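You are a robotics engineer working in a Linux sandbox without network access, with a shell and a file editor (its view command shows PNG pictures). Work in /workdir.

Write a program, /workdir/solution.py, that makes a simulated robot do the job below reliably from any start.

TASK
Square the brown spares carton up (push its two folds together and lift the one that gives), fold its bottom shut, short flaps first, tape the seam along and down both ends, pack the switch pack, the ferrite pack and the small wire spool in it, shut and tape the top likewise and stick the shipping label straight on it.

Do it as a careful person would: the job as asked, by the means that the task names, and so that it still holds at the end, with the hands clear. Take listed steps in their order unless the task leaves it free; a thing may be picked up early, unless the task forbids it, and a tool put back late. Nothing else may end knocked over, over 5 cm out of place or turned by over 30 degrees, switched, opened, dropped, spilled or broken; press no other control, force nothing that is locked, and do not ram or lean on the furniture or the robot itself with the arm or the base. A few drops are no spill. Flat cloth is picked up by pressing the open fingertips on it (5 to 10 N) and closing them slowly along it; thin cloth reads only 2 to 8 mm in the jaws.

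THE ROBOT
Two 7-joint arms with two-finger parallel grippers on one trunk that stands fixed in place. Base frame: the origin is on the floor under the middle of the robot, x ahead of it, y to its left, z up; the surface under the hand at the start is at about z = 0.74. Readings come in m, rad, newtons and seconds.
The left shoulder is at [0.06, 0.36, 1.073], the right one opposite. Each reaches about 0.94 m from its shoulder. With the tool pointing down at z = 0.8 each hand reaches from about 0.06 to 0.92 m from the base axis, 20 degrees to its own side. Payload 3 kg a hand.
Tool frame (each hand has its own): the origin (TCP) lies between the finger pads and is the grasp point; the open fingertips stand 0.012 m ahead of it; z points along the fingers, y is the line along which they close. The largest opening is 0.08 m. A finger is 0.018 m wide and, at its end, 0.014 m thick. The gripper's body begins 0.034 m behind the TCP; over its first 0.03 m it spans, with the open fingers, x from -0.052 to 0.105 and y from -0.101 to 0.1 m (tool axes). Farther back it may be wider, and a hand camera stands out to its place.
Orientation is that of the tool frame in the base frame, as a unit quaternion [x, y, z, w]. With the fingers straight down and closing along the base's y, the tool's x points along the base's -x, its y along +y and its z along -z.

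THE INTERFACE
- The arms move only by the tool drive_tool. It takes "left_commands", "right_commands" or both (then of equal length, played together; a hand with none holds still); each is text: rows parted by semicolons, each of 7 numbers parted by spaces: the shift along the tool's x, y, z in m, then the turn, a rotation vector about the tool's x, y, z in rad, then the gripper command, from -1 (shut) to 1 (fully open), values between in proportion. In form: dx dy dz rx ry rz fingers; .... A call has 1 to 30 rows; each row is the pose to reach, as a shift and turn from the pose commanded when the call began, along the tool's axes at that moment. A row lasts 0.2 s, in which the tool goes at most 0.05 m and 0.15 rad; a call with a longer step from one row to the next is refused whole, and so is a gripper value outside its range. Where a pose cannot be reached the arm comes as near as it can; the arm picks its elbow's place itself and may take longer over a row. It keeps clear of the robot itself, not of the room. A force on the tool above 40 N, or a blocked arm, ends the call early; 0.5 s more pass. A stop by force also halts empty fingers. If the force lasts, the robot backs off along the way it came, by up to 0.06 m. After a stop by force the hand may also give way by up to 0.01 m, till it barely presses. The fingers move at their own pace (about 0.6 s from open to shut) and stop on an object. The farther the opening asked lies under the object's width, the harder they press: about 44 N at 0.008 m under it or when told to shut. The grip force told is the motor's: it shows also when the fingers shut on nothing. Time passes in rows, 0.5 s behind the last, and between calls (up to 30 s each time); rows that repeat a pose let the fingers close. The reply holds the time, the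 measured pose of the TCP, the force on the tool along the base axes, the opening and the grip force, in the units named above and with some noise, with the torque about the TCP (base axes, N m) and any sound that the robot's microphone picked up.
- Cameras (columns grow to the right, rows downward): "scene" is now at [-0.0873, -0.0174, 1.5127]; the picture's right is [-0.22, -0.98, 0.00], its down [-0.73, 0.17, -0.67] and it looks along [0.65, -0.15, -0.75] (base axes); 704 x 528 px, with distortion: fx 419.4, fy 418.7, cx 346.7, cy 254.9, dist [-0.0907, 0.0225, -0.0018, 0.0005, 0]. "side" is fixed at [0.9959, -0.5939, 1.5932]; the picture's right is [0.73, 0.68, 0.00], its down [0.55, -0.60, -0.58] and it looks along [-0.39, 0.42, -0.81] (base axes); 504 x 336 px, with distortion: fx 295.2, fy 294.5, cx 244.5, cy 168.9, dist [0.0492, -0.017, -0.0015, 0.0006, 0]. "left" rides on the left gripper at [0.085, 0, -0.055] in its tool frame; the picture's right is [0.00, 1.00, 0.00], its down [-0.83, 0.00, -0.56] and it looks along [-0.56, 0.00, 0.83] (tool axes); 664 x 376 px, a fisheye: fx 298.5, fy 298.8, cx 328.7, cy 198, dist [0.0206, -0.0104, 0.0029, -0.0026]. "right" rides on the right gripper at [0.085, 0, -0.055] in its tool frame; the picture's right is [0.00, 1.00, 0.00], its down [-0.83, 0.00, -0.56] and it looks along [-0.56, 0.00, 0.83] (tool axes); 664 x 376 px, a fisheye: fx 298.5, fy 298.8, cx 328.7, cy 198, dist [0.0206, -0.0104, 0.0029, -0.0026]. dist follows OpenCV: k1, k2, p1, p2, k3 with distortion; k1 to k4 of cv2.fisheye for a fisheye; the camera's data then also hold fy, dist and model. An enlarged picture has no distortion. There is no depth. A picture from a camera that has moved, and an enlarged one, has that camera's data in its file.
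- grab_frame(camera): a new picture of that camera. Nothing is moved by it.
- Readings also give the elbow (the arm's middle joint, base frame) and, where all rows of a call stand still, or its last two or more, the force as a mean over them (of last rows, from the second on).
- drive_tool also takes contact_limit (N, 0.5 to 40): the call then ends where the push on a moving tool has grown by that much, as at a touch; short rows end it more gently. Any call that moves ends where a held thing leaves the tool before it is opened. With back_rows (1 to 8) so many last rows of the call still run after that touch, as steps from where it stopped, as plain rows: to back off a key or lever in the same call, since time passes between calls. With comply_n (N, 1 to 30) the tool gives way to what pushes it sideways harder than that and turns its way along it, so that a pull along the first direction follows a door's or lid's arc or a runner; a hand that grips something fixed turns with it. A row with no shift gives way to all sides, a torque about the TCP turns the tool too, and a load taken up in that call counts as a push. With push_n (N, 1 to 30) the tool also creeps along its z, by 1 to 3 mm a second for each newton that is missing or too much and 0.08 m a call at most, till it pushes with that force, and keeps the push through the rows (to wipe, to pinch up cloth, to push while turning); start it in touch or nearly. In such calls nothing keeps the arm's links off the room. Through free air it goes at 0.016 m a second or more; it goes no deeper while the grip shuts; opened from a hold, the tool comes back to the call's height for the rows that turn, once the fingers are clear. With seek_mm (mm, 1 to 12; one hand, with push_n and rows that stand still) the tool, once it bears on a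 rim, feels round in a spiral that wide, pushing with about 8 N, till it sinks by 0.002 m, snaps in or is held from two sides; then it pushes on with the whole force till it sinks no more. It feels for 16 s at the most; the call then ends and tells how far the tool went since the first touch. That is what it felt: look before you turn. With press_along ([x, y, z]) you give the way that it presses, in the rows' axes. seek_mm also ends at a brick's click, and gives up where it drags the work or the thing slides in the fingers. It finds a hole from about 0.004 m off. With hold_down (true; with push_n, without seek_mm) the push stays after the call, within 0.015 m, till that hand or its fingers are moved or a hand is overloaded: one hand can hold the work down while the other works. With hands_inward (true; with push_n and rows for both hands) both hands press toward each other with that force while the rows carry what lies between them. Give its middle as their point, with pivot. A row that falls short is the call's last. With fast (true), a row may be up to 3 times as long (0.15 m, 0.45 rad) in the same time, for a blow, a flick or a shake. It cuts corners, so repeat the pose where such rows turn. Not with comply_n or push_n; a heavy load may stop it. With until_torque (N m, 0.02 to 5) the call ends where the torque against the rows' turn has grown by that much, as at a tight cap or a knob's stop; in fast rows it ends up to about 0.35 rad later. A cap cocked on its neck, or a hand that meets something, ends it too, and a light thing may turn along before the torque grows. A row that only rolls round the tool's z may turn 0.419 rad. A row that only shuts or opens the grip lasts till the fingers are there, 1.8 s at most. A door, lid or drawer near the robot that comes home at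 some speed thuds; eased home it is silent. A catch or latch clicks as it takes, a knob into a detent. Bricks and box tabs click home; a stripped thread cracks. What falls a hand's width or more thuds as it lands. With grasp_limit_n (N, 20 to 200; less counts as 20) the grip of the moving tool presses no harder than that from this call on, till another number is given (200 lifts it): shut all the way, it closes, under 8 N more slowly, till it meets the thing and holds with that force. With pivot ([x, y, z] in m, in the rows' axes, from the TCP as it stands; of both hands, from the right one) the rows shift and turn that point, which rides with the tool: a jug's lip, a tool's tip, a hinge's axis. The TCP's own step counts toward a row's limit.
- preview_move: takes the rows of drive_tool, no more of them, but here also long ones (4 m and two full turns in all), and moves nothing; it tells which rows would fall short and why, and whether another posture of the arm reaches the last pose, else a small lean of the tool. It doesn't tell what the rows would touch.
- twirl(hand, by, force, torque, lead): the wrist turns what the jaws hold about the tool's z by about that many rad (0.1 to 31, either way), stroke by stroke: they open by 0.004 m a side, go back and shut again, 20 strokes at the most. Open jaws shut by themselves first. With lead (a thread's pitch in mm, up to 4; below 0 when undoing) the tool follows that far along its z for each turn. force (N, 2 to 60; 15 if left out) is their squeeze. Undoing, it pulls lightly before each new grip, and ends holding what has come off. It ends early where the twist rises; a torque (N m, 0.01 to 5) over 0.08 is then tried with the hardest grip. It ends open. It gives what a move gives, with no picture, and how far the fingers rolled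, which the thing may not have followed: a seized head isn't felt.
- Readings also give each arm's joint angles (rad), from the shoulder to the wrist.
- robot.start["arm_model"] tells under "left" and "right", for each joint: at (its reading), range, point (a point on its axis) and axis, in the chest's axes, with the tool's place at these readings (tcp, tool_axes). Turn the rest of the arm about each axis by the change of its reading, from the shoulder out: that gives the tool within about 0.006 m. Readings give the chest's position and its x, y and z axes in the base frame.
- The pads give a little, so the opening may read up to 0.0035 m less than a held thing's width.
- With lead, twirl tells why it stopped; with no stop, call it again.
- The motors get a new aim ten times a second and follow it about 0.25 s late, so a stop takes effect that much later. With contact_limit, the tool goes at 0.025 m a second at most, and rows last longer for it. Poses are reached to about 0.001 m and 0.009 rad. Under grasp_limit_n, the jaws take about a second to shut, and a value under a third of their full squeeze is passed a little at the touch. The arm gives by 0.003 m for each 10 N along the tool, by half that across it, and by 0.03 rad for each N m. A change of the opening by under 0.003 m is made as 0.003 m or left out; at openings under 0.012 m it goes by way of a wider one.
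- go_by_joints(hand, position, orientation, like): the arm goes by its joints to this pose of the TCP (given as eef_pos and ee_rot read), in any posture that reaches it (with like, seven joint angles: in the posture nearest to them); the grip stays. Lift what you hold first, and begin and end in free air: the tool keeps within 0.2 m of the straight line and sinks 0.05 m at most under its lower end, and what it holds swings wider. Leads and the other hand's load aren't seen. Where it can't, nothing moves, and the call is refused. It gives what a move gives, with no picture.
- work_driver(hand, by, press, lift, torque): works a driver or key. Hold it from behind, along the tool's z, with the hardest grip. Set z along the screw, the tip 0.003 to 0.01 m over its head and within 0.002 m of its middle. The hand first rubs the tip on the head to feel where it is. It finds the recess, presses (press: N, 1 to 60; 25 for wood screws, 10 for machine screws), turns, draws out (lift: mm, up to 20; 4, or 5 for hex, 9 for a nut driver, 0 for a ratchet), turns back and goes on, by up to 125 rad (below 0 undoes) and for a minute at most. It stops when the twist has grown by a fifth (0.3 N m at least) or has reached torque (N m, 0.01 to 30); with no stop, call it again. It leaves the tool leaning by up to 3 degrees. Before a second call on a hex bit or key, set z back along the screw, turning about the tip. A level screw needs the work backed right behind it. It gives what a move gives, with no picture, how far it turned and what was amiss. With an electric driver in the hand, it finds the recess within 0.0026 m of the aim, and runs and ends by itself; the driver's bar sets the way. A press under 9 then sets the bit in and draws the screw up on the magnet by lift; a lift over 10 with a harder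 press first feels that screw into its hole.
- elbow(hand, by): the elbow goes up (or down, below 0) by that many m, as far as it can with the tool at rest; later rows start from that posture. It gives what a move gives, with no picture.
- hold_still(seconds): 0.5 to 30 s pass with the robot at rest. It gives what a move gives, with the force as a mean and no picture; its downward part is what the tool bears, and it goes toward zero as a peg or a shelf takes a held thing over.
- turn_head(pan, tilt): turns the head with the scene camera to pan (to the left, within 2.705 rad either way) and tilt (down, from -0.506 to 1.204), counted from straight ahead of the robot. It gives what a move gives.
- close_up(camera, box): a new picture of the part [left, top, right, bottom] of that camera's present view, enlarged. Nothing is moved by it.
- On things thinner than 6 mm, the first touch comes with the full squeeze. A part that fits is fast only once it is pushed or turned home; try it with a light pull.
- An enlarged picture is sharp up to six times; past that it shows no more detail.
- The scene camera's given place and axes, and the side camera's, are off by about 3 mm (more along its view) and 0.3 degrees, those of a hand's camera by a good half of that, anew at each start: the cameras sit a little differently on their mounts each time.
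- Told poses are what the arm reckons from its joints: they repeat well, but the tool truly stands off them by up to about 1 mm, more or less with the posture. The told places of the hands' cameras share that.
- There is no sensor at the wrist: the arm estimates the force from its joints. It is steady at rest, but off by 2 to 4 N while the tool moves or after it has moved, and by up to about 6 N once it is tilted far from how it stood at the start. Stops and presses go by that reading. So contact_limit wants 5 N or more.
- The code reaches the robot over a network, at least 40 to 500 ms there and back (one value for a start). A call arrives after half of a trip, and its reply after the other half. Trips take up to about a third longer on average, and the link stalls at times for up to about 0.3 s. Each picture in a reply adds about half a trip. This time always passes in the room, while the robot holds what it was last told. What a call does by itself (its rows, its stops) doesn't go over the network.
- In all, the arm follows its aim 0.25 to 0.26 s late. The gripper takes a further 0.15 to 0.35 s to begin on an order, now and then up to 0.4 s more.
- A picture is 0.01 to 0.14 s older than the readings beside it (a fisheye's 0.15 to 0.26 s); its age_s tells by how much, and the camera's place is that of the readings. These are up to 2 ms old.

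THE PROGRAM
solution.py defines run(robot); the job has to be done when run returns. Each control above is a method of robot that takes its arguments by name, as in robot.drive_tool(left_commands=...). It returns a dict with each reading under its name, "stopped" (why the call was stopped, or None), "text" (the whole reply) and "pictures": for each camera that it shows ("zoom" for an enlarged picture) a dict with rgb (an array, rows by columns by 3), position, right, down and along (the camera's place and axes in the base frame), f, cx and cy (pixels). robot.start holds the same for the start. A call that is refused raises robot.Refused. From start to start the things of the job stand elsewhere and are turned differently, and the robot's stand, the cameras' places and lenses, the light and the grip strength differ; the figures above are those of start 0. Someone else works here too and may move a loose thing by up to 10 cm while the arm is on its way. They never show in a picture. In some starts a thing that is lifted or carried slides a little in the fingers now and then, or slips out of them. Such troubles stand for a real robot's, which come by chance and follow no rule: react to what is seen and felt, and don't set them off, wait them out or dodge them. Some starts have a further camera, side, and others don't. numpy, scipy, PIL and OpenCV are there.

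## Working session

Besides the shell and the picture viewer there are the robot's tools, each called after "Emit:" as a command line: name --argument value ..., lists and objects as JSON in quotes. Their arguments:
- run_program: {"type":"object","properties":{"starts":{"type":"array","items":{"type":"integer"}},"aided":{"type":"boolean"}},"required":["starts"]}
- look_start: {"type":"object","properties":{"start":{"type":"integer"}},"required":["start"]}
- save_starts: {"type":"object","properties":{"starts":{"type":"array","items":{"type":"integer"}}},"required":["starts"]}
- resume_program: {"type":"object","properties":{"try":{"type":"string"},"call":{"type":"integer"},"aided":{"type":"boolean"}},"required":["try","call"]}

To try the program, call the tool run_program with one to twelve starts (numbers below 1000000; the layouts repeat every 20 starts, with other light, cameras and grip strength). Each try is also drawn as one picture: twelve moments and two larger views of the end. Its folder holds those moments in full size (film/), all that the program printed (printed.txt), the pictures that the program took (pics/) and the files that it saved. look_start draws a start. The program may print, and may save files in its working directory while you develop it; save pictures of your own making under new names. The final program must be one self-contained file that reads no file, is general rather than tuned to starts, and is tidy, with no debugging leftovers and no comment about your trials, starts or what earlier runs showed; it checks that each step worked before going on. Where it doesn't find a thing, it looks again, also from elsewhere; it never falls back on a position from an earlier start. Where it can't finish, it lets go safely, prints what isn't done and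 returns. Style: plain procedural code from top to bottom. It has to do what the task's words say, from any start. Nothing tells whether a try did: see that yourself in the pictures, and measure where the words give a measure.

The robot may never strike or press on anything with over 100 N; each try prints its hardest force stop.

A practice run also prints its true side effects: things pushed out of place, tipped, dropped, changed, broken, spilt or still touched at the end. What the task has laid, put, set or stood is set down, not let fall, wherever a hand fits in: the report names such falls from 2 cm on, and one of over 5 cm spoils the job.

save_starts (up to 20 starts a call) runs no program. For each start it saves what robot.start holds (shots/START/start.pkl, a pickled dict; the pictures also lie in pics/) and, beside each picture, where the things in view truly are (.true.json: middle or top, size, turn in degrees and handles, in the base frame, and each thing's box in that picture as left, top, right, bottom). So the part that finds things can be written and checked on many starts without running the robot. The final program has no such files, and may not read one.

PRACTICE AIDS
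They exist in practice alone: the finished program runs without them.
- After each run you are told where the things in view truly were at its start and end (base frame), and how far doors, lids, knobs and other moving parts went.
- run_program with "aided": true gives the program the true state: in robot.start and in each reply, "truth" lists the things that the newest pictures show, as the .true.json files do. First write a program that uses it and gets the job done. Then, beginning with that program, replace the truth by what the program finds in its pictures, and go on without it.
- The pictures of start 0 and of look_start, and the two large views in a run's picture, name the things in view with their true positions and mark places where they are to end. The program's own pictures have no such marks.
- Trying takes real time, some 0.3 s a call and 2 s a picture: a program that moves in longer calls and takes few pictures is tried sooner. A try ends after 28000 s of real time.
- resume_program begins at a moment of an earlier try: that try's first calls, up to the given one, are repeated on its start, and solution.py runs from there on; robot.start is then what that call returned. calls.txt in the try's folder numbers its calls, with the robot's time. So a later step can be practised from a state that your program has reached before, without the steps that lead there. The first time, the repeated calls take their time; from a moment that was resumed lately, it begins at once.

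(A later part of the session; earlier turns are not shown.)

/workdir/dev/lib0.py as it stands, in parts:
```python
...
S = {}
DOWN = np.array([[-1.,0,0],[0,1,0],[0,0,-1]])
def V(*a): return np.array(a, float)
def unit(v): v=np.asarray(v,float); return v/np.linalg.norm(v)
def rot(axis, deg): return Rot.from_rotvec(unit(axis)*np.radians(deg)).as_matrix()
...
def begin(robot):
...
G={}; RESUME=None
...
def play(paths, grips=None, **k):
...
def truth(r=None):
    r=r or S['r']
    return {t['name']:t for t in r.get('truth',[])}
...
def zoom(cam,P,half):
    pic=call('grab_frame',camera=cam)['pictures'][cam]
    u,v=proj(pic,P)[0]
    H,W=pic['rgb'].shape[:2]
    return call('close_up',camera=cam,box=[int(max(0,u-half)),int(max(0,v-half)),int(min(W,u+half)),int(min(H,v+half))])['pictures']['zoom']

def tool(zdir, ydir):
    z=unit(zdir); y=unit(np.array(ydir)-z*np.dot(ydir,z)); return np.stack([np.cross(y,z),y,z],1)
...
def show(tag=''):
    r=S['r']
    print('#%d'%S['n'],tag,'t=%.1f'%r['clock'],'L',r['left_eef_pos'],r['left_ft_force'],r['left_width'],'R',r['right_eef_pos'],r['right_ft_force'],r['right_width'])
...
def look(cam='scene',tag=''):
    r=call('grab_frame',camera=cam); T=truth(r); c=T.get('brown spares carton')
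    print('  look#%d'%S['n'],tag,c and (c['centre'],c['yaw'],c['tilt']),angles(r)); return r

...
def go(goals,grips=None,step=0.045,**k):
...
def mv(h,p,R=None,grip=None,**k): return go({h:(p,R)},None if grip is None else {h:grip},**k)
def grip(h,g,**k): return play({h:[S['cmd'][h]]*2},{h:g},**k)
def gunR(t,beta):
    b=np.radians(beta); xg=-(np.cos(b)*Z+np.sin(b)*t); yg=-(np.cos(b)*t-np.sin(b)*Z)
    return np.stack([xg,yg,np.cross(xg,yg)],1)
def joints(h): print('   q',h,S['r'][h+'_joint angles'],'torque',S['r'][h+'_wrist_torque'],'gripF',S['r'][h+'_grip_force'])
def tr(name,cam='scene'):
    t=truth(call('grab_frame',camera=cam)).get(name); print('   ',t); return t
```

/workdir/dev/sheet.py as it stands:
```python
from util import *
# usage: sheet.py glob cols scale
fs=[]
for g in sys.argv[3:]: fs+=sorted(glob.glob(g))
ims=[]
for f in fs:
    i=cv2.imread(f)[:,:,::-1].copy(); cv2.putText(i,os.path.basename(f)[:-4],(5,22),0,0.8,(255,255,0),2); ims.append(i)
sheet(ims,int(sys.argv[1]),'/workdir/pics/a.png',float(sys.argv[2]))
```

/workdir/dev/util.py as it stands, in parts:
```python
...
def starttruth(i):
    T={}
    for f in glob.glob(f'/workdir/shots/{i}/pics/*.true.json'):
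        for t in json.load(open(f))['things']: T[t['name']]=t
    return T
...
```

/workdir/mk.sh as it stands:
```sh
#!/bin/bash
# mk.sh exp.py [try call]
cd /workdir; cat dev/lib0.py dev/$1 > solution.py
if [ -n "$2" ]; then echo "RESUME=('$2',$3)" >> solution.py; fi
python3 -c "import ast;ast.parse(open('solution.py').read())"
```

```bash
cd /workdir/dev; cat util.py kin.py; python3 - <<'E'
import json,pickle,numpy as np
from util import *
for s in range(20):
    T=starttruth(s)
    f=lambda n:'(%.2f,%.2f,%4.0f)'%(T[n]['centre'][0],T[n]['centre'][1],T[n]['yaw']) if n in T else '      -          '
    st=pickle.load(open('../shots/%d/start.pkl'%s,'rb'))
    print(s,'C',f('brown spares carton'),'sw',f('switch pack'),'fe',f('ferrite pack'),'sp',f('small wire spool')[:11],'lab',f('shipping label'),'gun',f('red tape gun'),'side' in st['pictures'], np.round(st['chest position'],2))
E
```

```text
import sys,json,glob,pickle
sys.path.insert(0,'/workdir/dev')
from lib0 import *
def loadpic(f):
    d=json.load(open(f[:-4]+'.json'))
    for k in ('position','right','down','along','dist'):
        if k in d: d[k]=np.array(d[k],float)
    d['rgb']=cv2.imread(f)[:,:,::-1].copy(); return d
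def starttruth(i):
    T={}
    for f in glob.glob(f'/workdir/shots/{i}/pics/*.true.json'):
        for t in json.load(open(f))['things']: T[t['name']]=t
    return T
def ortho(pic,o,ex,ey,w,h,res):
    # picture of the plane through o; columns along ex, rows along ey
    u,v=np.meshgrid((np.arange(w)-w/2)*res,(np.arange(h)-h/2)*res)
    P=o+u[...,None]*ex+v[...,None]*ey
    m=proj(pic,P.reshape(-1,3)).reshape(h,w,2).astype(np.float32)
    return cv2.remap(pic['rgb'],m[...,0],m[...,1],cv2.INTER_LINEAR)
def sheet(ims,cols,out,scale=1):
    h=max(i.shape[0] for i in ims); w=max(i.shape[1] for i in ims)
    rows=(len(ims)+cols-1)//cols
    I=np.zeros((rows*h,cols*w,3),np.uint8)
    for j,i in enumerate(ims): I[j//cols*h:j//cols*h+i.shape[0],j%cols*w:j%cols*w+i.shape[1]]=i
    if scale!=1: I=cv2.resize(I,None,fx=scale,fy=scale,interpolation=cv2.INTER_AREA)
    cv2.imwrite(out,I[:,:,::-1])
from util import *
AM=pickle.load(open('/workdir/shots/0/start.pkl','rb'))['arm_model']
def fk(h,q):
    m=AM[h]; R=np.eye(3); t=V(0,0,1.073); pts=[]; ax=[]
    for p,a,q0,qi in zip(m['point'],m['axis'],m['at'],q):
        p=np.array(p); a=unit(a); pts.append(R@p+t); ax.append(R@a)
        Ri=cv2.Rodrigues(a*(qi-q0))[0]
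        t=t+R@(p-Ri@p); R=R@Ri
    return R@np.array(m['tcp'])+t, R@np.array(m['tool_axes']).T, np.array(pts), np.array(ax)
def ik(h,p,R,q,iters=80,null=0.05):
    rg=np.array(AM[h]['range']); q=np.array(q,float); mid=rg.mean(1); half=(rg[:,1]-rg[:,0])/2
    for i in range(iters):
        P,Q,pts,ax=fk(h,q)
        e=np.r_[p-P,0.3*cv2.Rodrigues(R@Q.T)[0].ravel()]
        J=np.r_[np.cross(ax,P-pts).T,0.3*ax.T]
        Ji=J.T@np.linalg.inv(J@J.T+1e-4*np.eye(6))
        u=(q-mid)/half
        dq=Ji@e+(np.eye(7)-Ji@J)@(-null*4*u**5 if i<iters-8 else 0*u)
        dq*=min(1,0.25/max(1e-9,abs(dq).max()))
        q=np.clip(q+dq,rg[:,0],rg[:,1])
    return q,np.linalg.norm(e),np.minimum(q-rg[:,0],rg[:,1]-q)
0 C (0.62,-0.31, -85) sw (0.49,-0.01,-102) fe (0.60,-0.04,-157) sp (0.59,0.10, lab (0.72,0.10, -89) gun (0.62,-0.64,  10) True [-0.   -0.    1.07]
1 C (0.51,-0.29, -93) sw (0.40,-0.05, 120) fe (0.55,-0.06, 134) sp (0.43,0.10, lab (0.59,0.09, -87) gun (0.54,-0.62,   6) True [-0.    0.    1.07]
2 C (0.66,-0.10, -90) sw (0.58,0.10, -85) fe (0.69,0.11, 153) sp (0.58,0.20, lab (0.79,0.18, -90) gun (0.73,-0.53,   6) True [-0.    0.    1.07]
3 C (0.47,-0.20, -86) sw (0.35,-0.01,-147) fe (0.48,0.00,  39) sp (0.45,0.14, lab (0.59,0.16, -83) gun (0.48,-0.60, -16) True [0.   0.   1.07]
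4 C (0.62,-0.14, -91) sw (0.50,0.12,-157) fe (0.62,0.15,-144) sp (0.54,0.26, lab (0.73,0.26, -88) gun       -           True [-0.    0.    1.07]
5 C (0.67,-0.21, -94) sw (0.56,-0.01,  84) fe (0.70,0.05,  38) sp (0.62,0.17, lab (0.74,0.19, -91) gun       -           True [ 0.   -0.    1.07]
6 C (0.62,-0.21, -78) sw (0.52,0.01, -35) fe (0.65,0.09,  85) sp (0.56,0.18, lab (0.74,0.15, -90) gun       -           True [-0.    0.    1.07]
7 C (0.52,-0.04, -83) sw (0.46,0.15, -65) fe (0.57,0.23, -77) sp (0.49,0.33, lab (0.68,0.27, -68) gun (0.58,-0.38,  -2) True [-0.    0.    1.07]
8 C (0.45,-0.06, -71) sw (0.34,0.14,-177) fe (0.47,0.24,  -9) sp (0.42,0.34, lab (0.59,0.26,-102) gun       -           True [0.   0.   1.07]
9 C (0.58,-0.18, -95) sw (0.46,0.10, -64) fe (0.58,0.12, -87) sp (0.50,0.23, lab (0.66,0.18, -84) gun       -           True [-0.   -0.    1.07]
10 C (0.67,-0.15, -95) sw (0.55,0.00,  57) fe (0.65,0.06, -79) sp (0.65,0.18, lab (0.78,0.14,-114) gun       -           True [-0.   -0.    1.07]
11 C (0.53,-0.17, -94) sw (0.40,0.04,  50) fe (0.52,0.05, 156) sp (0.49,0.18, lab (0.64,0.17, -82) gun       -           True [-0.    0.    1.07]
12 C (0.67,-0.15, -84) sw (0.56,0.09,  10) fe (0.69,0.11, 161) sp (0.62,0.22, lab (0.77,0.24, -97) gun       -           True [-0.    0.    1.07]
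13 C (0.63,-0.04, -95) sw (0.53,0.18, -74) fe (0.64,0.17,  21) sp (0.53,0.29, lab (0.74,0.25, -84) gun       -           True [ 0.   -0.    1.07]
14 C (0.61,-0.11, -80) sw (0.51,0.16,  26) fe (0.63,0.11, -87) sp (0.54,0.28, lab (0.73,0.26, -89) gun (0.68,-0.49,  12) True [-0.    0.    1.07]
15 C (0.62,-0.08, -97) sw (0.51,0.15,-112) fe (0.61,0.15, -89) sp (0.54,0.30, lab (0.70,0.28, -88) gun       -           True [ 0.   -0.    1.07]
16 C (0.48,-0.06, -93) sw (0.42,0.21, -89) fe (0.51,0.18,-108) sp (0.45,0.32, lab (0.60,0.29, -95) gun       -           True [ 0.   -0.    1.07]
17 C (0.62,-0.17, -98) sw (0.52,0.05, 104) fe (0.60,0.10, -96) sp (0.54,0.20, lab (0.72,0.24, -98) gun       -           True [0.   0.   1.07]
18 C (0.59,-0.24,-105) sw (0.50,0.01,  58) fe (0.63,0.01,  49) sp (0.58,0.11, lab (0.74,0.10, -90) gun       -           True [-0.   -0.    1.07]
19 C (0.48,-0.22, -94) sw (0.37,0.07,  57) fe (0.48,0.04, -93) sp (0.43,0.23, lab (0.57,0.18, -84) gun       -           True [-0.    0.    1.07]
```

```bash
cd /workdir; cat >> dev/lib0.py <<'E'
def sc(a): return np.sin(np.radians(a)),np.cos(np.radians(a))
def lean(cam,deg,toward=None):
    # fingers down, camera on side cam; the wrist leans by deg toward a horizontal direction
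    R=tool(-Z,np.cross(-Z,unit(cam))); toward=cam if toward is None else toward
    return rot(np.cross(Z,toward),deg)@R if deg else R
def touch(P,n,R,half=0.0):
    d=R.T@(-n); s=V(0.008*np.tanh(4*d[0]),(0.012+half)*np.tanh(4*d[1]),0.012)
    return P-R@s,R
E
cat > dev/e14.py <<'E'
def run(robot):
    begin(robot)
    c=G['c']; W=lambda *p:c+V(*p); H=0.1535/2; r=0.056
    def fl(side,a,th,du=0.035):
        s,c=sc(a); st,ct=sc(th); return W(side*(H*ct+du),side*(H*st+r*s),0.167+r*c),rot(X,-side*a)@DOWN
    def seq(L): play({'left':[fl(1,*a) for a in L],'right':[fl(-1,*a) for a in L]}); show(L[-1])
    seq([(45,90),(50,90),(50,90),(45,90),(40,90),(35,90),(30,90),(26,90)])
    play({h:[S['cmd'][h]]*2 for h in ('left','right')},{'left':-0.3,'right':-0.3})
    go({h:(S['cmd'][h][0]-0.06*S['cmd'][h][1][:,2],None) for h in ('left','right')}); look()
    def flap(out,a,r,along=0.0,dist=None):
        s,c=sc(a); short=abs(out[0])>0.5
        hinge=W(0,0,0.163 if short else 0.167)+out*(0.1117 if short else H)+along*(Y if short else X)
        n=c*out+s*Z
        return hinge+r*(c*Z-s*out)+0.00175*n,n
    n=unit(V(-1,1,0)); RL=lean(n,25); RR=lean(-n,5)
    up=lambda p,d:(p[0]+d*Z,p[1])
    tl=lambda a:touch(*flap(-X,a,np.interp(a,[0,80],[0.062,0.052])),RL)
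    trr=lambda a:touch(*flap(X,a,np.interp(a,[0,80],[0.062,0.052])),RR)
    go({'left':up(tl(-15),0.06)},{'left':-1}); go({'right':up(trr(-15),0.06)},{'right':-1}); joints('left'); joints('right')
    go({'left':tl(-15),'right':trr(-15)},step=0.02)
    A=list(range(-10,81,5))+[80]
    play({'left':[tl(a) for a in A],'right':[trr(a) for a in A]}); show(); look()
    zoom('scene',W(0,0,0.15),130)
    A=list(range(70,19,-10))
    play({'left':[tl(a) for a in A],'right':[trr(a) for a in A]}); look()
    go({'left':[up(tl(20),0.05),(W(-0.15,0.2,0.3),RL)],'right':up(trr(20),0.05)})
    RA=lean(-Y,0)
    for e in (1,-1):
        t=lambda a:touch(*flap(e*X,a,np.interp(a,[30,90,125],[0.066,0.052,0.056]),0.015),RA)
        mv('right',*up(t(25),0.03))
        q=play({'right':[t(a) for a in list(range(25,126,8))+[125,125]]}); show(e); look()
        if q['stopped']: return
        play({'right':[t(a) for a in range(115,40,-12)]}); mv('right',*up(t(40),0.03)); look()
    zoom('scene',W(0,0,0.15),130)
    mv('right',W(0,-0.025,0.25),grip=1); mv('right',W(0,-0.025,0.177),step=0.015); show(); look()
    zoom('scene',W(0,0,0.15),130)
E
./mk.sh e14.py 021_start11 63
```

```text
(no output)
```

Emit:
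resume_program --try "021_start11" --call 63 --aided true

```text
start 11: the program ran to its end; ended at 163 s after 33 calls; force stops 0; side effects: spares carton left bottom is still touched; spares carton right bottom is still touched; picture: runs/022_start11/film.png
truly, at the start (base frame, m): brown spares carton middle [0.528, -0.166, 0.742], turned -94.0 degrees; switch pack middle [0.397, 0.037, 0.757], turned 50.0 degrees; brown spares carton inside top [0.489, -0.164, 0.818], turned -94.0 degrees; ferrite pack middle [0.52, 0.053, 0.756], turned 156.0 degrees; small wire spool middle [0.491, 0.179, 0.756], turned 55.0 degrees; shipping label middle [0.639, 0.168, 0.815], turned -82.0 degrees; label feeder middle [0.671, 0.173, 0.777], turned -82.0 degrees; brown spares carton back bottom flap middle [0.434, -0.31, 0.751], turned to 0.0 degrees (shut 90.0, open 0.0); brown spares carton front bottom flap middle [0.445, -0.16, 0.742], turned to 0.0 degrees (shut 90.0, open 0.0); brown spares carton left bottom flap middle [0.451, -0.126, 0.748], turned to 0.0 degrees (shut 90.0, open 0.0); brown spares carton back wall middle [0.517, -0.316, 0.751], turned to 178.0 degrees (shut 90.0, open 0.0); brown spares carton left wall middle [0.531, -0.131, 0.748], turned to 2.0 degrees (shut 90.0, open 0.0); brown spares carton right bottom flap middle [0.435, -0.345, 0.744], turned to -0.0 degrees (shut 90.0, open 0.0); brown spares carton right wall middle [0.515, -0.351, 0.744], turned to 2.0 degrees (shut 90.0, open 0.0); brown spares carton back top flap middle [0.601, -0.322, 0.751], turned to 0.0 degrees (shut 90.0, open 0.0); brown spares carton left top flap middle [0.611, -0.137, 0.748], turned to 0.0 degrees (shut 90.0, open 0.0)
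truly, at the end (base frame, m): brown spares carton middle [0.5, -0.225, 0.861], turned 0.0 degrees; switch pack middle [0.397, 0.037, 0.757], turned 50.0 degrees; brown spares carton inside top [0.5, -0.148, 0.901], turned 0.0 degrees; ferrite pack middle [0.52, 0.053, 0.756], turned 156.0 degrees; small wire spool middle [0.491, 0.179, 0.756], turned 55.0 degrees; brown spares carton front bottom flap middle [0.5, -0.239, 0.943], turned to -21.8 degrees (shut 90.0, open 0.0); brown spares carton left bottom flap middle [0.43, -0.15, 0.904], turned to 89.4 degrees (shut 90.0, open 0.0); brown spares carton right bottom flap middle [0.577, -0.147, 0.904], turned to 89.4 degrees (shut 90.0, open 0.0); brown spares carton back wall middle [0.506, -0.072, 0.861], turned to 92.6 degrees (shut 90.0, open 0.0); brown spares carton back bottom flap middle [0.506, -0.057, 0.943], turned to -22.1 degrees (shut 90.0, open 0.0); brown spares carton left wall middle [0.391, -0.149, 0.861], turned to 87.4 degrees (shut 90.0, open 0.0); brown spares carton right wall middle [0.615, -0.148, 0.861], turned to 87.4 degrees (shut 90.0, open 0.0); brown spares carton front top flap middle [0.5, -0.225, 0.778], turned to 0.7 degrees (shut 90.0, open 0.0); brown spares carton back top flap middle [0.506, -0.072, 0.778], turned to 0.6 degrees (shut 90.0, open 0.0); brown spares carton left top flap middle [0.391, -0.149, 0.782], turned to -1.3 degrees (shut 90.0, open 0.0); brown spares carton right top flap middle [0.615, -0.148, 0.782], turned to 1.0 degrees (shut 90.0, open 0.0)
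truly, parts that move: brown spares carton back bottom flap turns from 90 (shut) to 0 (open) degrees: 0 at the start, -39.3 to 0 on the way, -22.1 at the end; brown spares carton front bottom flap turns from 90 (shut) to 0 (open) degrees: 0 at the start, -39.3 to 0 on the way, -21.8 at the end; brown spares carton left bottom flap turns from 90 (shut) to 0 (open) degrees: 0 at the start, 0 to 141.4 on the way, 89.4 at the end; brown spares carton back wall turns from 90 (shut) to 0 (open) degrees: 178 at the start, 45 to 178 on the way, 92.6 at the end; brown spares carton left wall turns from 90 (shut) to 0 (open) degrees: 2 at the start, 2 to 135 on the way, 87.4 at the end; brown spares carton right bottom flap turns from 90 (shut) to 0 (open) degrees: -0 at the start, -0 to 132 on the way, 89.4 at the end; brown spares carton right wall turns from 90 (shut) to 0 (open) degrees: 2 at the start, 2 to 135 on the way, 87.4 at the end; brown spares carton back top flap turns from 90 (shut) to 0 (open) degrees: 0 at the start, -0.8 to 1.2 on the way, 0.6 at the end
#64 (26, 90) t=105.7 L [0.535, -0.0486, 0.958] [2.0, 1.6, 3.5] 0.0033 R [0.4644, -0.2518, 0.9583] [1.3, -0.3, 1.7] 0.0033
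  look#67  ([0.498, -0.227, 0.861], 0.0, 90) bb=-22 bt=1 bw=90 fb=-22 ft=0 lb=0 lw=90 rb=-0 rt=1 rw=90
   q left [0.208, 0.031, 0.841, 2.3, -0.33, 0.417, 0.534] torque [-0.14, 0.0, 0.0] gripF 18.9
   q right [0.241, 0.271, 0.096, 1.801, 0.061, 1.108, -2.054] torque [-0.13, 0.04, -0.05] gripF 19.2
#71  t=125.0 L [0.4353, -0.1548, 0.9281] [-2.3, 0.4, 4.3] 0.0 R [0.5657, -0.1472, 0.9275] [4.8, 0.2, 0.6] 0.0
  look#72  ([0.499, -0.229, 0.861], 0.0, 90) bb=-22 bt=1 bw=94 fb=-22 ft=1 lb=80 lt=-1 lw=86 rb=80 rt=1 rw=86
  look#76  ([0.499, -0.229, 0.861], 0.0, 90) bb=-22 bt=1 bw=94 fb=-22 ft=1 lb=43 lt=-1 lw=86 rb=43 rt=1 rw=86
#79 1 t=138.8 L [0.3499, 0.0498, 1.0394] [1.3, 1.1, 0.3] 0.0 R [0.5522, -0.1348, 0.8862] [1.9, -0.5, 5.0] 0.0
  look#80  ([0.484, -0.227, 0.861], -1.0, 90) bb=-22 bt=1 bw=93 fb=-22 ft=1 lb=43 lw=87 rb=132 rt=1 rw=87
  look#83  ([0.5, -0.228, 0.861], -1.0, 90) bb=-22 bt=1 bw=93 fb=-22 ft=1 lb=43 lw=87 rb=71 rt=1 rw=87
#85 -1 t=150.1 L [0.3499, 0.0498, 1.0394] [0.6, -0.6, 1.6] 0.0 R [0.4475, -0.134, 0.8874] [1.9, 0.9, 5.0] 0.0
  look#86  ([0.516, -0.227, 0.861], -1.0, 90) bb=-22 bt=1 bw=93 fb=-22 ft=1 lb=141 lt=-1 lw=87 rb=71 rt=1 rw=87
  look#89  ([0.498, -0.225, 0.861], 0.0, 90) bb=-22 bt=1 bw=93 fb=-22 ft=1 lb=77 lt=-1 lw=87 rb=71 rw=87
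#93  t=160.7 L [0.3499, 0.0498, 1.0394] [0.9, -0.6, 1.5] 0.0 R [0.4991, -0.1747, 0.918] [1.3, -0.7, 1.3] 0.0795
  look#94  ([0.5, -0.225, 0.861], 0.0, 90) bb=-22 bt=1 bw=93 fb=-22 ft=1 lb=89 lt=-1 lw=87 rb=89 rw=87
```

```bash
cd /workdir/dev; R=../runs/022_start11; python3 sheet.py 3 0.6 "$R/pics/*zoom.png"
```

```text
(no output)
```

View /workdir/pics/a.png

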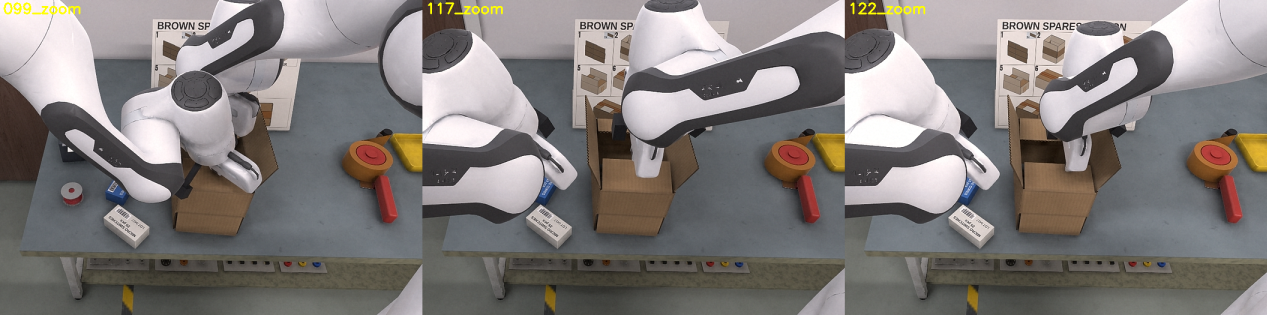

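```bash
cd /workdir; cat > dev/e15.py <<'E'
def run(robot):
    begin(robot)
    c=V(0.503,-0.1485,0.74); G['c']=c; W=lambda *p:c+V(*p); H=0.1535/2
    def flap(out,a,r,along=0.0):
        s,c=sc(a); short=abs(out[0])>0.5
        hinge=W(0,0,0.163 if short else 0.167)+out*(0.1117 if short else H)+along*(Y if short else X)
        n=c*out+s*Z
        return hinge+r*(c*Z-s*out)+0.00175*n,n
    up=lambda p,d:(p[0]+d*Z,p[1])
    mv('right',W(0,-0.033,0.176),step=0.01)
    RL=lean(Y,40); RR=lean(-Y,35)
    def tip(P,n,R):
        d=R.T@(-n); return P-R@V(0.008*np.tanh(4*d[0]),0,0.012),R
    tl=lambda a:tip(*flap(Y,a,np.interp(a,[10,90],[0.06,0.03]),-0.04),RL)
    mv('left',tl(-30)[0]+V(0,0.03,0.03),RL,1); mv('left',*tl(-30),step=0.02); joints('left')
    for A in (range(-25,1,5),range(5,41,5),range(45,86,5)):
        q=play({'left':[tl(a) for a in A]}); show(A[-1]); look()
        if q['stopped']: return
    mv('left',tl(85)[0]-0.01*Z,contact_limit=8); show(); look()
    mv('right',W(0,-0.04,0.27)); look()
    zoom('scene',W(0,0,0.15),130)
    trr=lambda a:tip(*flap(-Y,a,np.interp(a,[10,90],[0.06,0.04]),0.04),RR)
    go({'right':[(trr(-30)[0]+V(0,-0.04,0.06),RR),trr(-30)]},{'right':0.0},step=0.03)
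    for A in (range(-25,1,5),range(5,41,5),range(45,86,5)):
        q=play({'right':[trr(a) for a in A]}); show(A[-1]); look()
        if q['stopped']: return
    mv('right',trr(85)[0]-0.01*Z,contact_limit=8); show(); look()
    p,R=S['cmd']['left']; G['holdL']=(p,R); F=W(0.007,0.047,0.169)
    def swing(d,lift): 
        Q=rot(Z,d); return F+Q@(p-F)+lift*Z,Q@R
    play({'left':[swing(d,0.001) for d in range(0,43,6)]+[swing(42,0)]}); show(); look()
    zoom('scene',W(0,0,0.15),130)
    mv('right',S['cmd']['right'][0]+V(0,-0.05,0.10)); show(); look()
    mv('right',V(0.5,-0.5,0.98),DOWN)
    g=tr('red tape gun','right'); Rg=rot(Z,g['yaw']); cg=V(*g['centre'])
    Rt=tool(-Z,Y); pt=V(-0.042,-0.017,0)
    G.update(Rt=Rt,pt=pt,g=g,F=F)
    mv('right',cg+Rg@pt+0.08*Z,Rg@Rt,0.3)
    mv('right',cg+Rg@pt,step=0.02); grip('right',-1); show()
    mv('right',cg+Rg@pt+0.05*Z,step=0.01); mv('right',cg+Rg@pt+0.28*Z,step=0.03)
    roller=V(0.1425,-0.051,-0.001)
    def gp(P,t,beta):
        R=gunR(t,beta); return P+R@(pt-roller),R@Rt
    mv('right',*gp(W(0.14,-0.1,0.22),-X,0)); show(); joints('right')
    mv('right',*gp(W(0.14,0,0.22),-X,0)); show(); joints('right')
    tr('red tape gun','right'); zoom('scene',W(0.1,0,0.2),130); zoom('side',W(0.1,0,0.2),90)
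E
./mk.sh e15.py 022_start11 96
```

```text
(no output)
```

Emit:
resume_program --try "022_start11" --call 96 --aided true

```text
start 11: the program ran to its end; ended at 191 s after 18 calls; force stops 2, the hardest at 48 N; side effects: spares carton back bottom is still touched; spares carton front bottom is still touched; picture: runs/023_start11/film.png
truly, at the start (base frame, m): brown spares carton middle [0.528, -0.166, 0.742], turned -94.0 degrees; switch pack middle [0.397, 0.037, 0.757], turned 50.0 degrees; brown spares carton inside top [0.489, -0.164, 0.818], turned -94.0 degrees; ferrite pack middle [0.52, 0.053, 0.756], turned 156.0 degrees; small wire spool middle [0.491, 0.179, 0.756], turned 55.0 degrees; shipping label middle [0.639, 0.168, 0.815], turned -82.0 degrees; label feeder middle [0.671, 0.173, 0.777], turned -82.0 degrees; brown spares carton back bottom flap middle [0.434, -0.31, 0.751], turned to 0.0 degrees (shut 90.0, open 0.0); brown spares carton front bottom flap middle [0.445, -0.16, 0.742], turned to 0.0 degrees (shut 90.0, open 0.0); brown spares carton left bottom flap middle [0.451, -0.126, 0.748], turned to 0.0 degrees (shut 90.0, open 0.0); brown spares carton back wall middle [0.517, -0.316, 0.751], turned to 178.0 degrees (shut 90.0, open 0.0); brown spares carton left wall middle [0.531, -0.131, 0.748], turned to 2.0 degrees (shut 90.0, open 0.0); brown spares carton right bottom flap middle [0.435, -0.345, 0.744], turned to -0.0 degrees (shut 90.0, open 0.0); brown spares carton right wall middle [0.515, -0.351, 0.744], turned to 2.0 degrees (shut 90.0, open 0.0); brown spares carton back top flap middle [0.601, -0.322, 0.751], turned to 0.0 degrees (shut 90.0, open 0.0); brown spares carton left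 top flap middle [0.611, -0.137, 0.748], turned to 0.0 degrees (shut 90.0, open 0.0)
truly, at the end (base frame, m): brown spares carton middle [0.505, -0.271, 0.861], turned 1.0 degrees; switch pack middle [0.397, 0.037, 0.757], turned 50.0 degrees; brown spares carton inside top [0.504, -0.194, 0.901], turned 1.0 degrees; ferrite pack middle [0.52, 0.053, 0.756], turned 156.0 degrees; small wire spool middle [0.491, 0.179, 0.756], turned 55.0 degrees; shipping label middle [0.639, 0.168, 0.815], turned -82.0 degrees; brown spares carton back bottom flap middle [0.505, -0.119, 0.945], turned to 2.7 degrees (shut 90.0, open 0.0); brown spares carton front bottom flap middle [0.505, -0.265, 0.945], turned to 9.4 degrees (shut 90.0, open 0.0); brown spares carton back wall middle [0.505, -0.117, 0.861], turned to 90.6 degrees (shut 90.0, open 0.0); brown spares carton left bottom flap middle [0.43, -0.195, 0.912], turned to 77.1 degrees (shut 90.0, open 0.0); brown spares carton right bottom flap middle [0.581, -0.193, 0.915], turned to 71.3 degrees (shut 90.0, open 0.0); brown spares carton left wall middle [0.393, -0.195, 0.861], turned to 89.4 degrees (shut 90.0, open 0.0); brown spares carton back top flap middle [0.505, -0.118, 0.778], turned to 1.8 degrees (shut 90.0, open 0.0); brown spares carton right wall middle [0.617, -0.193, 0.861], turned to 89.4 degrees (shut 90.0, open 0.0); brown spares carton left top flap middle [0.392, -0.195, 0.781], turned to -1.3 degrees (shut 90.0, open 0.0); brown spares carton front top flap middle [0.505, -0.267, 0.778], turned to 6.3 degrees (shut 90.0, open 0.0)
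truly, parts that move: brown spares carton back bottom flap turns from 90 (shut) to 0 (open) degrees: 0 at the start, -39.3 to 20.6 on the way, 2.7 at the end; brown spares carton front bottom flap turns from 90 (shut) to 0 (open) degrees: 0 at the start, -39.3 to 9.6 on the way, 9.4 at the end; brown spares carton left bottom flap turns from 90 (shut) to 0 (open) degrees: 0 at the start, 0 to 141.4 on the way, 77.1 at the end; brown spares carton back wall turns from 90 (shut) to 0 (open) degrees: 178 at the start, 90.2 to 178 on the way, 90.6 at the end; brown spares carton left wall turns from 90 (shut) to 0 (open) degrees: 2 at the start, 2 to 89.8 on the way, 89.4 at the end; brown spares carton right bottom flap turns from 90 (shut) to 0 (open) degrees: -0 at the start, -0 to 132 on the way, 71.3 at the end; brown spares carton right wall turns from 90 (shut) to 0 (open) degrees: 2 at the start, 2 to 89.8 on the way, 89.4 at the end; brown spares carton back top flap turns from 90 (shut) to 0 (open) degrees: 0 at the start, 0 to 1.8 on the way, 1.8 at the end
   q left [0.824, 0.096, -0.115, 2.347, 1.243, 0.553, -1.909] torque [0.06, -0.05, -0.07] gripF 0.0
#100 0 t=170.7 L [0.4628, -0.0553, 0.9705] [1.2, 3.2, 0.4] 0.0795 R [0.5028, -0.1815, 0.9174] [-0.4, -1.4, 3.2] 0.0795
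  look#101  ([0.504, -0.232, 0.861], 0.0, 90) bb=-7 bt=1 bw=93 fb=-21 ft=1 lb=90 lt=-1 lw=87 rb=90 rw=87
#102 40 t=173.9 L [0.4634, -0.089, 0.9533] [1.5, 4.6, 3.1] 0.0795 R [0.5029, -0.1819, 0.9188] [1.3, -2.6, 5.5] 0.0799
  look#103  ([0.504, -0.242, 0.861], 0.0, 88) bb=21 bt=1 bw=93 fb=-11 ft=6 lb=90 lt=-1 lw=87 rb=90 rw=87
#104 85 t=178.6 L [0.4639, -0.1003, 0.9267] [1.8, 4.7, 3.2] 0.0795 R [0.5029, -0.1817, 0.9185] [-0.5, -3.2, 4.9] 0.0799
  look#105  ([0.504, -0.266, 0.858], 0.0, 88) bb=9 bt=1 bw=93 fb=7 ft=17 lb=88 lt=-1 lw=87 rb=88 rw=87
#106  t=180.9 L [0.4635, -0.1003, 0.9162] [2.0, 6.2, 2.2] 0.0795 R [0.5027, -0.1818, 0.918] [-1.8, -3.2, 4.7] 0.0799
  look#107  ([0.504, -0.268, 0.858], 0.0, 88) bb=5 bt=1 bw=93 fb=10 ft=17 lb=89 lt=-1 lw=87 rb=89 rw=87
  look#109  ([0.503, -0.272, 0.861], 0.0, 90) bb=3 bt=1 bw=92 fb=-0 ft=6 lb=77 lt=-1 lw=88 rb=82 rw=88
   >> ['stopped in row 9 (right hand): the force on the tool passed its limit at 44 N (the readings are from after the stop); the commanded pose is now the measured one']
   >> ['stopped in row 3 (right hand): the force on the tool passed its limit at 48 N (the readings are from after the stop); the commanded pose is now the measured one']
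#113 0 t=189.8 L [0.4633, -0.1011, 0.9157] [1.7, 0.2, 1.8] 0.0795 R [0.5448, -0.2739, 0.9876] [0.4, -1.2, 5.1] 0.0396
  look#114  ([0.505, -0.271, 0.861], 1.0, 90) bb=3 bt=2 bw=91 fb=9 ft=6 lb=77 lt=-1 lw=89 rb=71 rw=89
```

```bash
cd /workdir; python3 - <<'E'
s=open('dev/e15.py').read()
s=s.replace("""    mv('right',W(0,-0.033,0.176),step=0.01)
""","""    go({h:up(S['cmd'][h],0.05) for h in ('left','right')}); mv('left',W(-0.15,0.2,0.3))
    RA=lean(-Y,0)
    for e in (1,-1):
        def t(a):
            s,c=sc(a); r=np.interp(a,[60,100],[0.075,0.062]); return W(e*(0.1117-r*s+np.interp(a,[60,100],[0,0.012])),0.015,0.163+r*c+0.014),RA
        mv('right',*up(t(40),0.03))
        q=play({'right':[t(a) for a in list(range(40,113,8))+[112]]}); show(e); look()
        if q['stopped']: return
        play({'right':[t(a) for a in range(100,45,-12)]}); mv('right',*up(t(50),0.03)); look()
    mv('right',W(0,-0.045,0.25),grip=1); mv('right',W(0,-0.045,0.170),step=0.015); show(); look()
""")
s=s.replace("np.interp(a,[10,90],[0.06,0.03])","np.interp(a,[-20,45,90],[0.068,0.058,0.03])").replace("np.interp(a,[10,90],[0.06,0.04])","np.interp(a,[-20,45,90],[0.068,0.058,0.04])")
s=s.replace("mv('right',W(0,-0.04,0.27)); look()","mv('right',W(0,-0.045,0.27)); q=look()\n    if truth(q)['brown spares carton back bottom flap']['now']<80: return")
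open('dev/e15.py','w').write(s)
E
./mk.sh e15.py 022_start11 76
```

```text
(no output)
```

Emit:
resume_program --try "022_start11" --call 76 --aided true

```text
start 11: the program ran to its end; ended at 179 s after 29 calls; force stops 0; side effects: none; picture: runs/024_start11/film.png
truly, at the start (base frame, m): brown spares carton middle [0.528, -0.166, 0.742], turned -94.0 degrees; switch pack middle [0.397, 0.037, 0.757], turned 50.0 degrees; brown spares carton inside top [0.489, -0.164, 0.818], turned -94.0 degrees; ferrite pack middle [0.52, 0.053, 0.756], turned 156.0 degrees; small wire spool middle [0.491, 0.179, 0.756], turned 55.0 degrees; shipping label middle [0.639, 0.168, 0.815], turned -82.0 degrees; label feeder middle [0.671, 0.173, 0.777], turned -82.0 degrees; brown spares carton back bottom flap middle [0.434, -0.31, 0.751], turned to 0.0 degrees (shut 90.0, open 0.0); brown spares carton front bottom flap middle [0.445, -0.16, 0.742], turned to 0.0 degrees (shut 90.0, open 0.0); brown spares carton left bottom flap middle [0.451, -0.126, 0.748], turned to 0.0 degrees (shut 90.0, open 0.0); brown spares carton back wall middle [0.517, -0.316, 0.751], turned to 178.0 degrees (shut 90.0, open 0.0); brown spares carton left wall middle [0.531, -0.131, 0.748], turned to 2.0 degrees (shut 90.0, open 0.0); brown spares carton right bottom flap middle [0.435, -0.345, 0.744], turned to -0.0 degrees (shut 90.0, open 0.0); brown spares carton right wall middle [0.515, -0.351, 0.744], turned to 2.0 degrees (shut 90.0, open 0.0); brown spares carton back top flap middle [0.601, -0.322, 0.751], turned to 0.0 degrees (shut 90.0, open 0.0); brown spares carton left top flap middle [0.611, -0.137, 0.748], turned to 0.0 degrees (shut 90.0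, open 0.0)
truly, at the end (base frame, m): brown spares carton middle [0.479, -0.291, 0.861], turned -1.0 degrees; switch pack middle [0.397, 0.037, 0.757], turned 50.0 degrees; brown spares carton inside top [0.48, -0.214, 0.901], turned -1.0 degrees; ferrite pack middle [0.52, 0.053, 0.756], turned 156.0 degrees; small wire spool middle [0.491, 0.179, 0.756], turned 55.0 degrees; shipping label middle [0.639, 0.168, 0.815], turned -82.0 degrees; brown spares carton back bottom flap middle [0.487, -0.139, 0.945], turned to 2.0 degrees (shut 90.0, open 0.0); brown spares carton back wall middle [0.487, -0.137, 0.861], turned to 92.0 degrees (shut 90.0, open 0.0); brown spares carton right bottom flap middle [0.56, -0.215, 0.919], turned to 64.9 degrees (shut 90.0, open 0.0); brown spares carton front bottom flap middle [0.479, -0.297, 0.945], turned to -9.1 degrees (shut 90.0, open 0.0); brown spares carton left bottom flap middle [0.404, -0.213, 0.923], turned to 58.6 degrees (shut 90.0, open 0.0); brown spares carton back top flap middle [0.487, -0.137, 0.778], turned to -0.7 degrees (shut 90.0, open 0.0); brown spares carton left wall middle [0.371, -0.211, 0.861], turned to 88.0 degrees (shut 90.0, open 0.0); brown spares carton right wall middle [0.595, -0.217, 0.861], turned to 88.0 degrees (shut 90.0, open 0.0); brown spares carton left top flap middle [0.37, -0.211, 0.782], turned to -1.3 degrees (shut 90.0, open 0.0); brown spares carton right top flap middle [0.594, -0.217, 0.782], turned to 1.0 degrees (shut 90.0, open 0.0)
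truly, parts that move: brown spares carton back bottom flap turns from 90 (shut) to 0 (open) degrees: 0 at the start, -39.3 to 14.7 on the way, 2 at the end; brown spares carton front bottom flap turns from 90 (shut) to 0 (open) degrees: 0 at the start, -39.3 to 0.7 on the way, -9.1 at the end; brown spares carton left bottom flap turns from 90 (shut) to 0 (open) degrees: 0 at the start, 0 to 110.1 on the way, 58.6 at the end; brown spares carton back wall turns from 90 (shut) to 0 (open) degrees: 178 at the start, 90.2 to 178 on the way, 92 at the end; brown spares carton left wall turns from 90 (shut) to 0 (open) degrees: 2 at the start, 2 to 89.8 on the way, 88 at the end; brown spares carton right bottom flap turns from 90 (shut) to 0 (open) degrees: -0 at the start, -0 to 112.8 on the way, 64.9 at the end; brown spares carton right wall turns from 90 (shut) to 0 (open) degrees: 2 at the start, 2 to 89.8 on the way, 88 at the end; brown spares carton back top flap turns from 90 (shut) to 0 (open) degrees: 0 at the start, -0.7 to 1.2 on the way, -0.7 at the end
#80 1 t=139.4 L [0.3532, 0.0515, 1.0398] [0.9, 0.0, 1.0] 0.0 R [0.5692, -0.1329, 0.8973] [3.3, 0.4, 5.9] 0.0
  look#81  ([0.515, -0.226, 0.861], 0.0, 90) bb=-22 bt=1 bw=92 fb=-22 ft=1 lb=66 lt=-1 lw=88 rb=113 rt=1 rw=88
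  look#84  ([0.5, -0.227, 0.861], 0.0, 90) bb=-22 bt=1 bw=92 fb=-22 ft=1 lb=43 lt=-1 lw=88 rb=60 rt=1 rw=88
#86 -1 t=149.3 L [0.3532, 0.0515, 1.0397] [0.3, -0.1, 1.0] 0.0 R [0.4358, -0.1335, 0.8953] [0.4, 0.1, 4.0] 0.0
  look#87  ([0.472, -0.226, 0.861], 1.0, 90) bb=-22 bt=1 bw=92 fb=-22 ft=1 lb=110 lt=-1 lw=88 rb=71 rt=1 rw=88
  look#90  ([0.484, -0.225, 0.861], 0.0, 90) bb=-22 bt=1 bw=93 fb=-22 ft=1 lb=59 lt=-1 lw=87 rb=60 rt=1 rw=87
#92  t=158.5 L [0.3531, 0.0516, 1.0398] [0.8, -0.1, 1.3] 0.0 R [0.5033, -0.1929, 0.9131] [3.6, -0.8, 6.3] 0.0781
  look#93  ([0.482, -0.224, 0.861], 1.0, 90) bb=-22 bt=1 bw=92 fb=-22 ft=1 lb=69 lt=-1 lw=88 rb=97 rt=1 rw=88
   q left [0.831, 0.073, -0.131, 2.356, 1.22, 0.56, -1.892] torque [-0.11, -0.12, 0.15] gripF 0.1
#96 0 t=165.6 L [0.4634, -0.0552, 0.9757] [1.8, 3.4, 1.0] 0.0795 R [0.5028, -0.1937, 0.9124] [2.4, -1.0, 5.1] 0.0784
  look#97  ([0.481, -0.225, 0.861], 1.0, 90) bb=0 bt=1 bw=92 fb=-22 ft=1 lb=69 lw=88 rb=98 rt=1 rw=88
#98 40 t=168.8 L [0.4636, -0.0937, 0.9605] [1.3, 8.2, 2.8] 0.0792 R [0.5028, -0.1951, 0.9125] [0.4, -6.0, 5.2] 0.0795
  look#99  ([0.486, -0.255, 0.861], 8.0, 90) bb=15 bt=1 bw=93 fb=-12 ft=4 lb=70 lw=87 rb=97 rt=1 rw=87
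#100 85 t=173.2 L [0.4643, -0.1007, 0.9267] [0.5, 6.8, 4.4] 0.0795 R [0.5031, -0.195, 0.9124] [2.1, -5.5, 3.6] 0.0792
  look#101  ([0.486, -0.269, 0.861], 6.0, 90) bb=14 bt=0 bw=93 fb=-1 ft=7 lb=70 lw=87 rb=97 rt=1 rw=87
#102  t=175.4 L [0.4643, -0.0995, 0.9163] [0.6, 8.8, 3.0] 0.0795 R [0.503, -0.1955, 0.9124] [1.8, -6.3, 3.9] 0.0792
  look#103  ([0.486, -0.271, 0.861], 6.0, 90) bb=8 bt=-0 bw=92 fb=1 ft=7 lb=70 lw=88 rb=97 rt=1 rw=88
  look#105  ([0.479, -0.291, 0.861], -1.0, 90) bb=2 bt=-1 bw=92 fb=-9 lb=59 lt=-1 lw=88 rb=65 rt=1 rw=88
```

```bash
cd /workdir
python3 - <<'E'
s=open('dev/e15.py').read()
a=s.index("    go({h:up(S['cmd'][h],0.05)"); b=s.index("    RL=lean(Y,40)")
s=s[:a]+"""    r=0.056
    def fl(side,a,th,du=0.035):
        s,c=sc(a); st,ct=sc(th); return W(side*(H*ct+du),side*(H*st+r*s),0.167+r*c),rot(X,-side*a)@DOWN
    def seq(L): play({'left':[fl(1,*a) for a in L],'right':[fl(-1,*a) for a in L]}); show(L[-1])
    seq([(a,90) for a in [45,52,59,66,73,80,86,86,80,73,66,59,52,47]])
    play({h:[S['cmd'][h]]*2 for h in ('left','right')},{'left':-0.3,'right':-0.3})
    go({h:(S['cmd'][h][0]-0.06*S['cmd'][h][1][:,2],None) for h in ('left','right')}); look()
    n=unit(V(-1,1,0)); RL=lean(n,25); RR=lean(-n,5)
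    tl=lambda a:touch(*flap(-X,a,np.interp(a,[0,80],[0.062,0.052])),RL)
    trr=lambda a:touch(*flap(X,a,np.interp(a,[0,80],[0.062,0.052])),RR)
    go({h:up(S['cmd'][h],0.05) for h in ('left','right')})
    go({'left':up(tl(-15),0.06),'right':up(trr(-15),0.06)},{'left':-1,'right':-1})
    go({'left':tl(-15),'right':trr(-15)},step=0.02)
    A=list(range(-10,96,5))+[95]
    play({'left':[tl(a) for a in A],'right':[trr(a) for a in A]}); show(); look()
    A=list(range(85,29,-10))
    play({'left':[tl(a) for a in A],'right':[trr(a) for a in A]}); look()
    go({'left':[up(tl(35),0.05),(W(-0.05,0.2,0.3),lean(Y,40))],'right':up(trr(35),0.05)},{'left':1})
    RA=lean(-Y,21,-X); hold=lambda h:W(0.068,-0.042,0.165+h)-RA@V(0,-0.03,0.012)
    mv('right',hold(0.08),RA,0.5); mv('right',hold(0.02),step=0.015); show(); look()
    mv('right',hold(-0.004),step=0.01); show(); q=look()
    zoom('scene',W(0,0,0.15),130)
    if min(truth(q)['brown spares carton %s bottom flap'%s]['now'] for s in ('left','right'))<84: return
"""+s[b:]
s=s.replace("c=V(0.503,-0.1485,0.74); G['c']=c;","c=G['c'];")
s=s.replace("mv('left',tl(-30)[0]+V(0,0.03,0.03),RL,1); mv('left',*tl(-30),step=0.02)","mv('left',tl(-55)[0]+V(0,0.04,0.01),RL,1); mv('left',tl(-55)[0]+V(0,0.02,0),step=0.02)")
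s=s.replace("range(-25,1,5)","range(-55,1,5)").replace("[(trr(-30)[0]+V(0,-0.04,0.06),RR),trr(-30)]","[(W(0.04,-0.17,0.29),RR),(trr(-55)[0]+V(0,-0.04,0.02),RR),(trr(-55)[0]+V(0,-0.02,0),RR)]")
s=s.replace("np.interp(a,[-20,45,90],[0.068,0.058,","np.interp(a,[-50,45,90],[0.066,0.056,").replace("mv('right',W(0,-0.045,0.27))","mv('right',hold(0.09))")
open('dev/e16.py','w').write(s)
E
./mk.sh e16.py 021_start11 67; python3 -c "
import sys; sys.path.insert(0,'dev')
from lib0 import *
print(lean(-Y,21,-X))"
```

```text
[[ 0.     -0.9336  0.3584]
 [-1.      0.      0.    ]
 [ 0.     -0.3584 -0.9336]]
```

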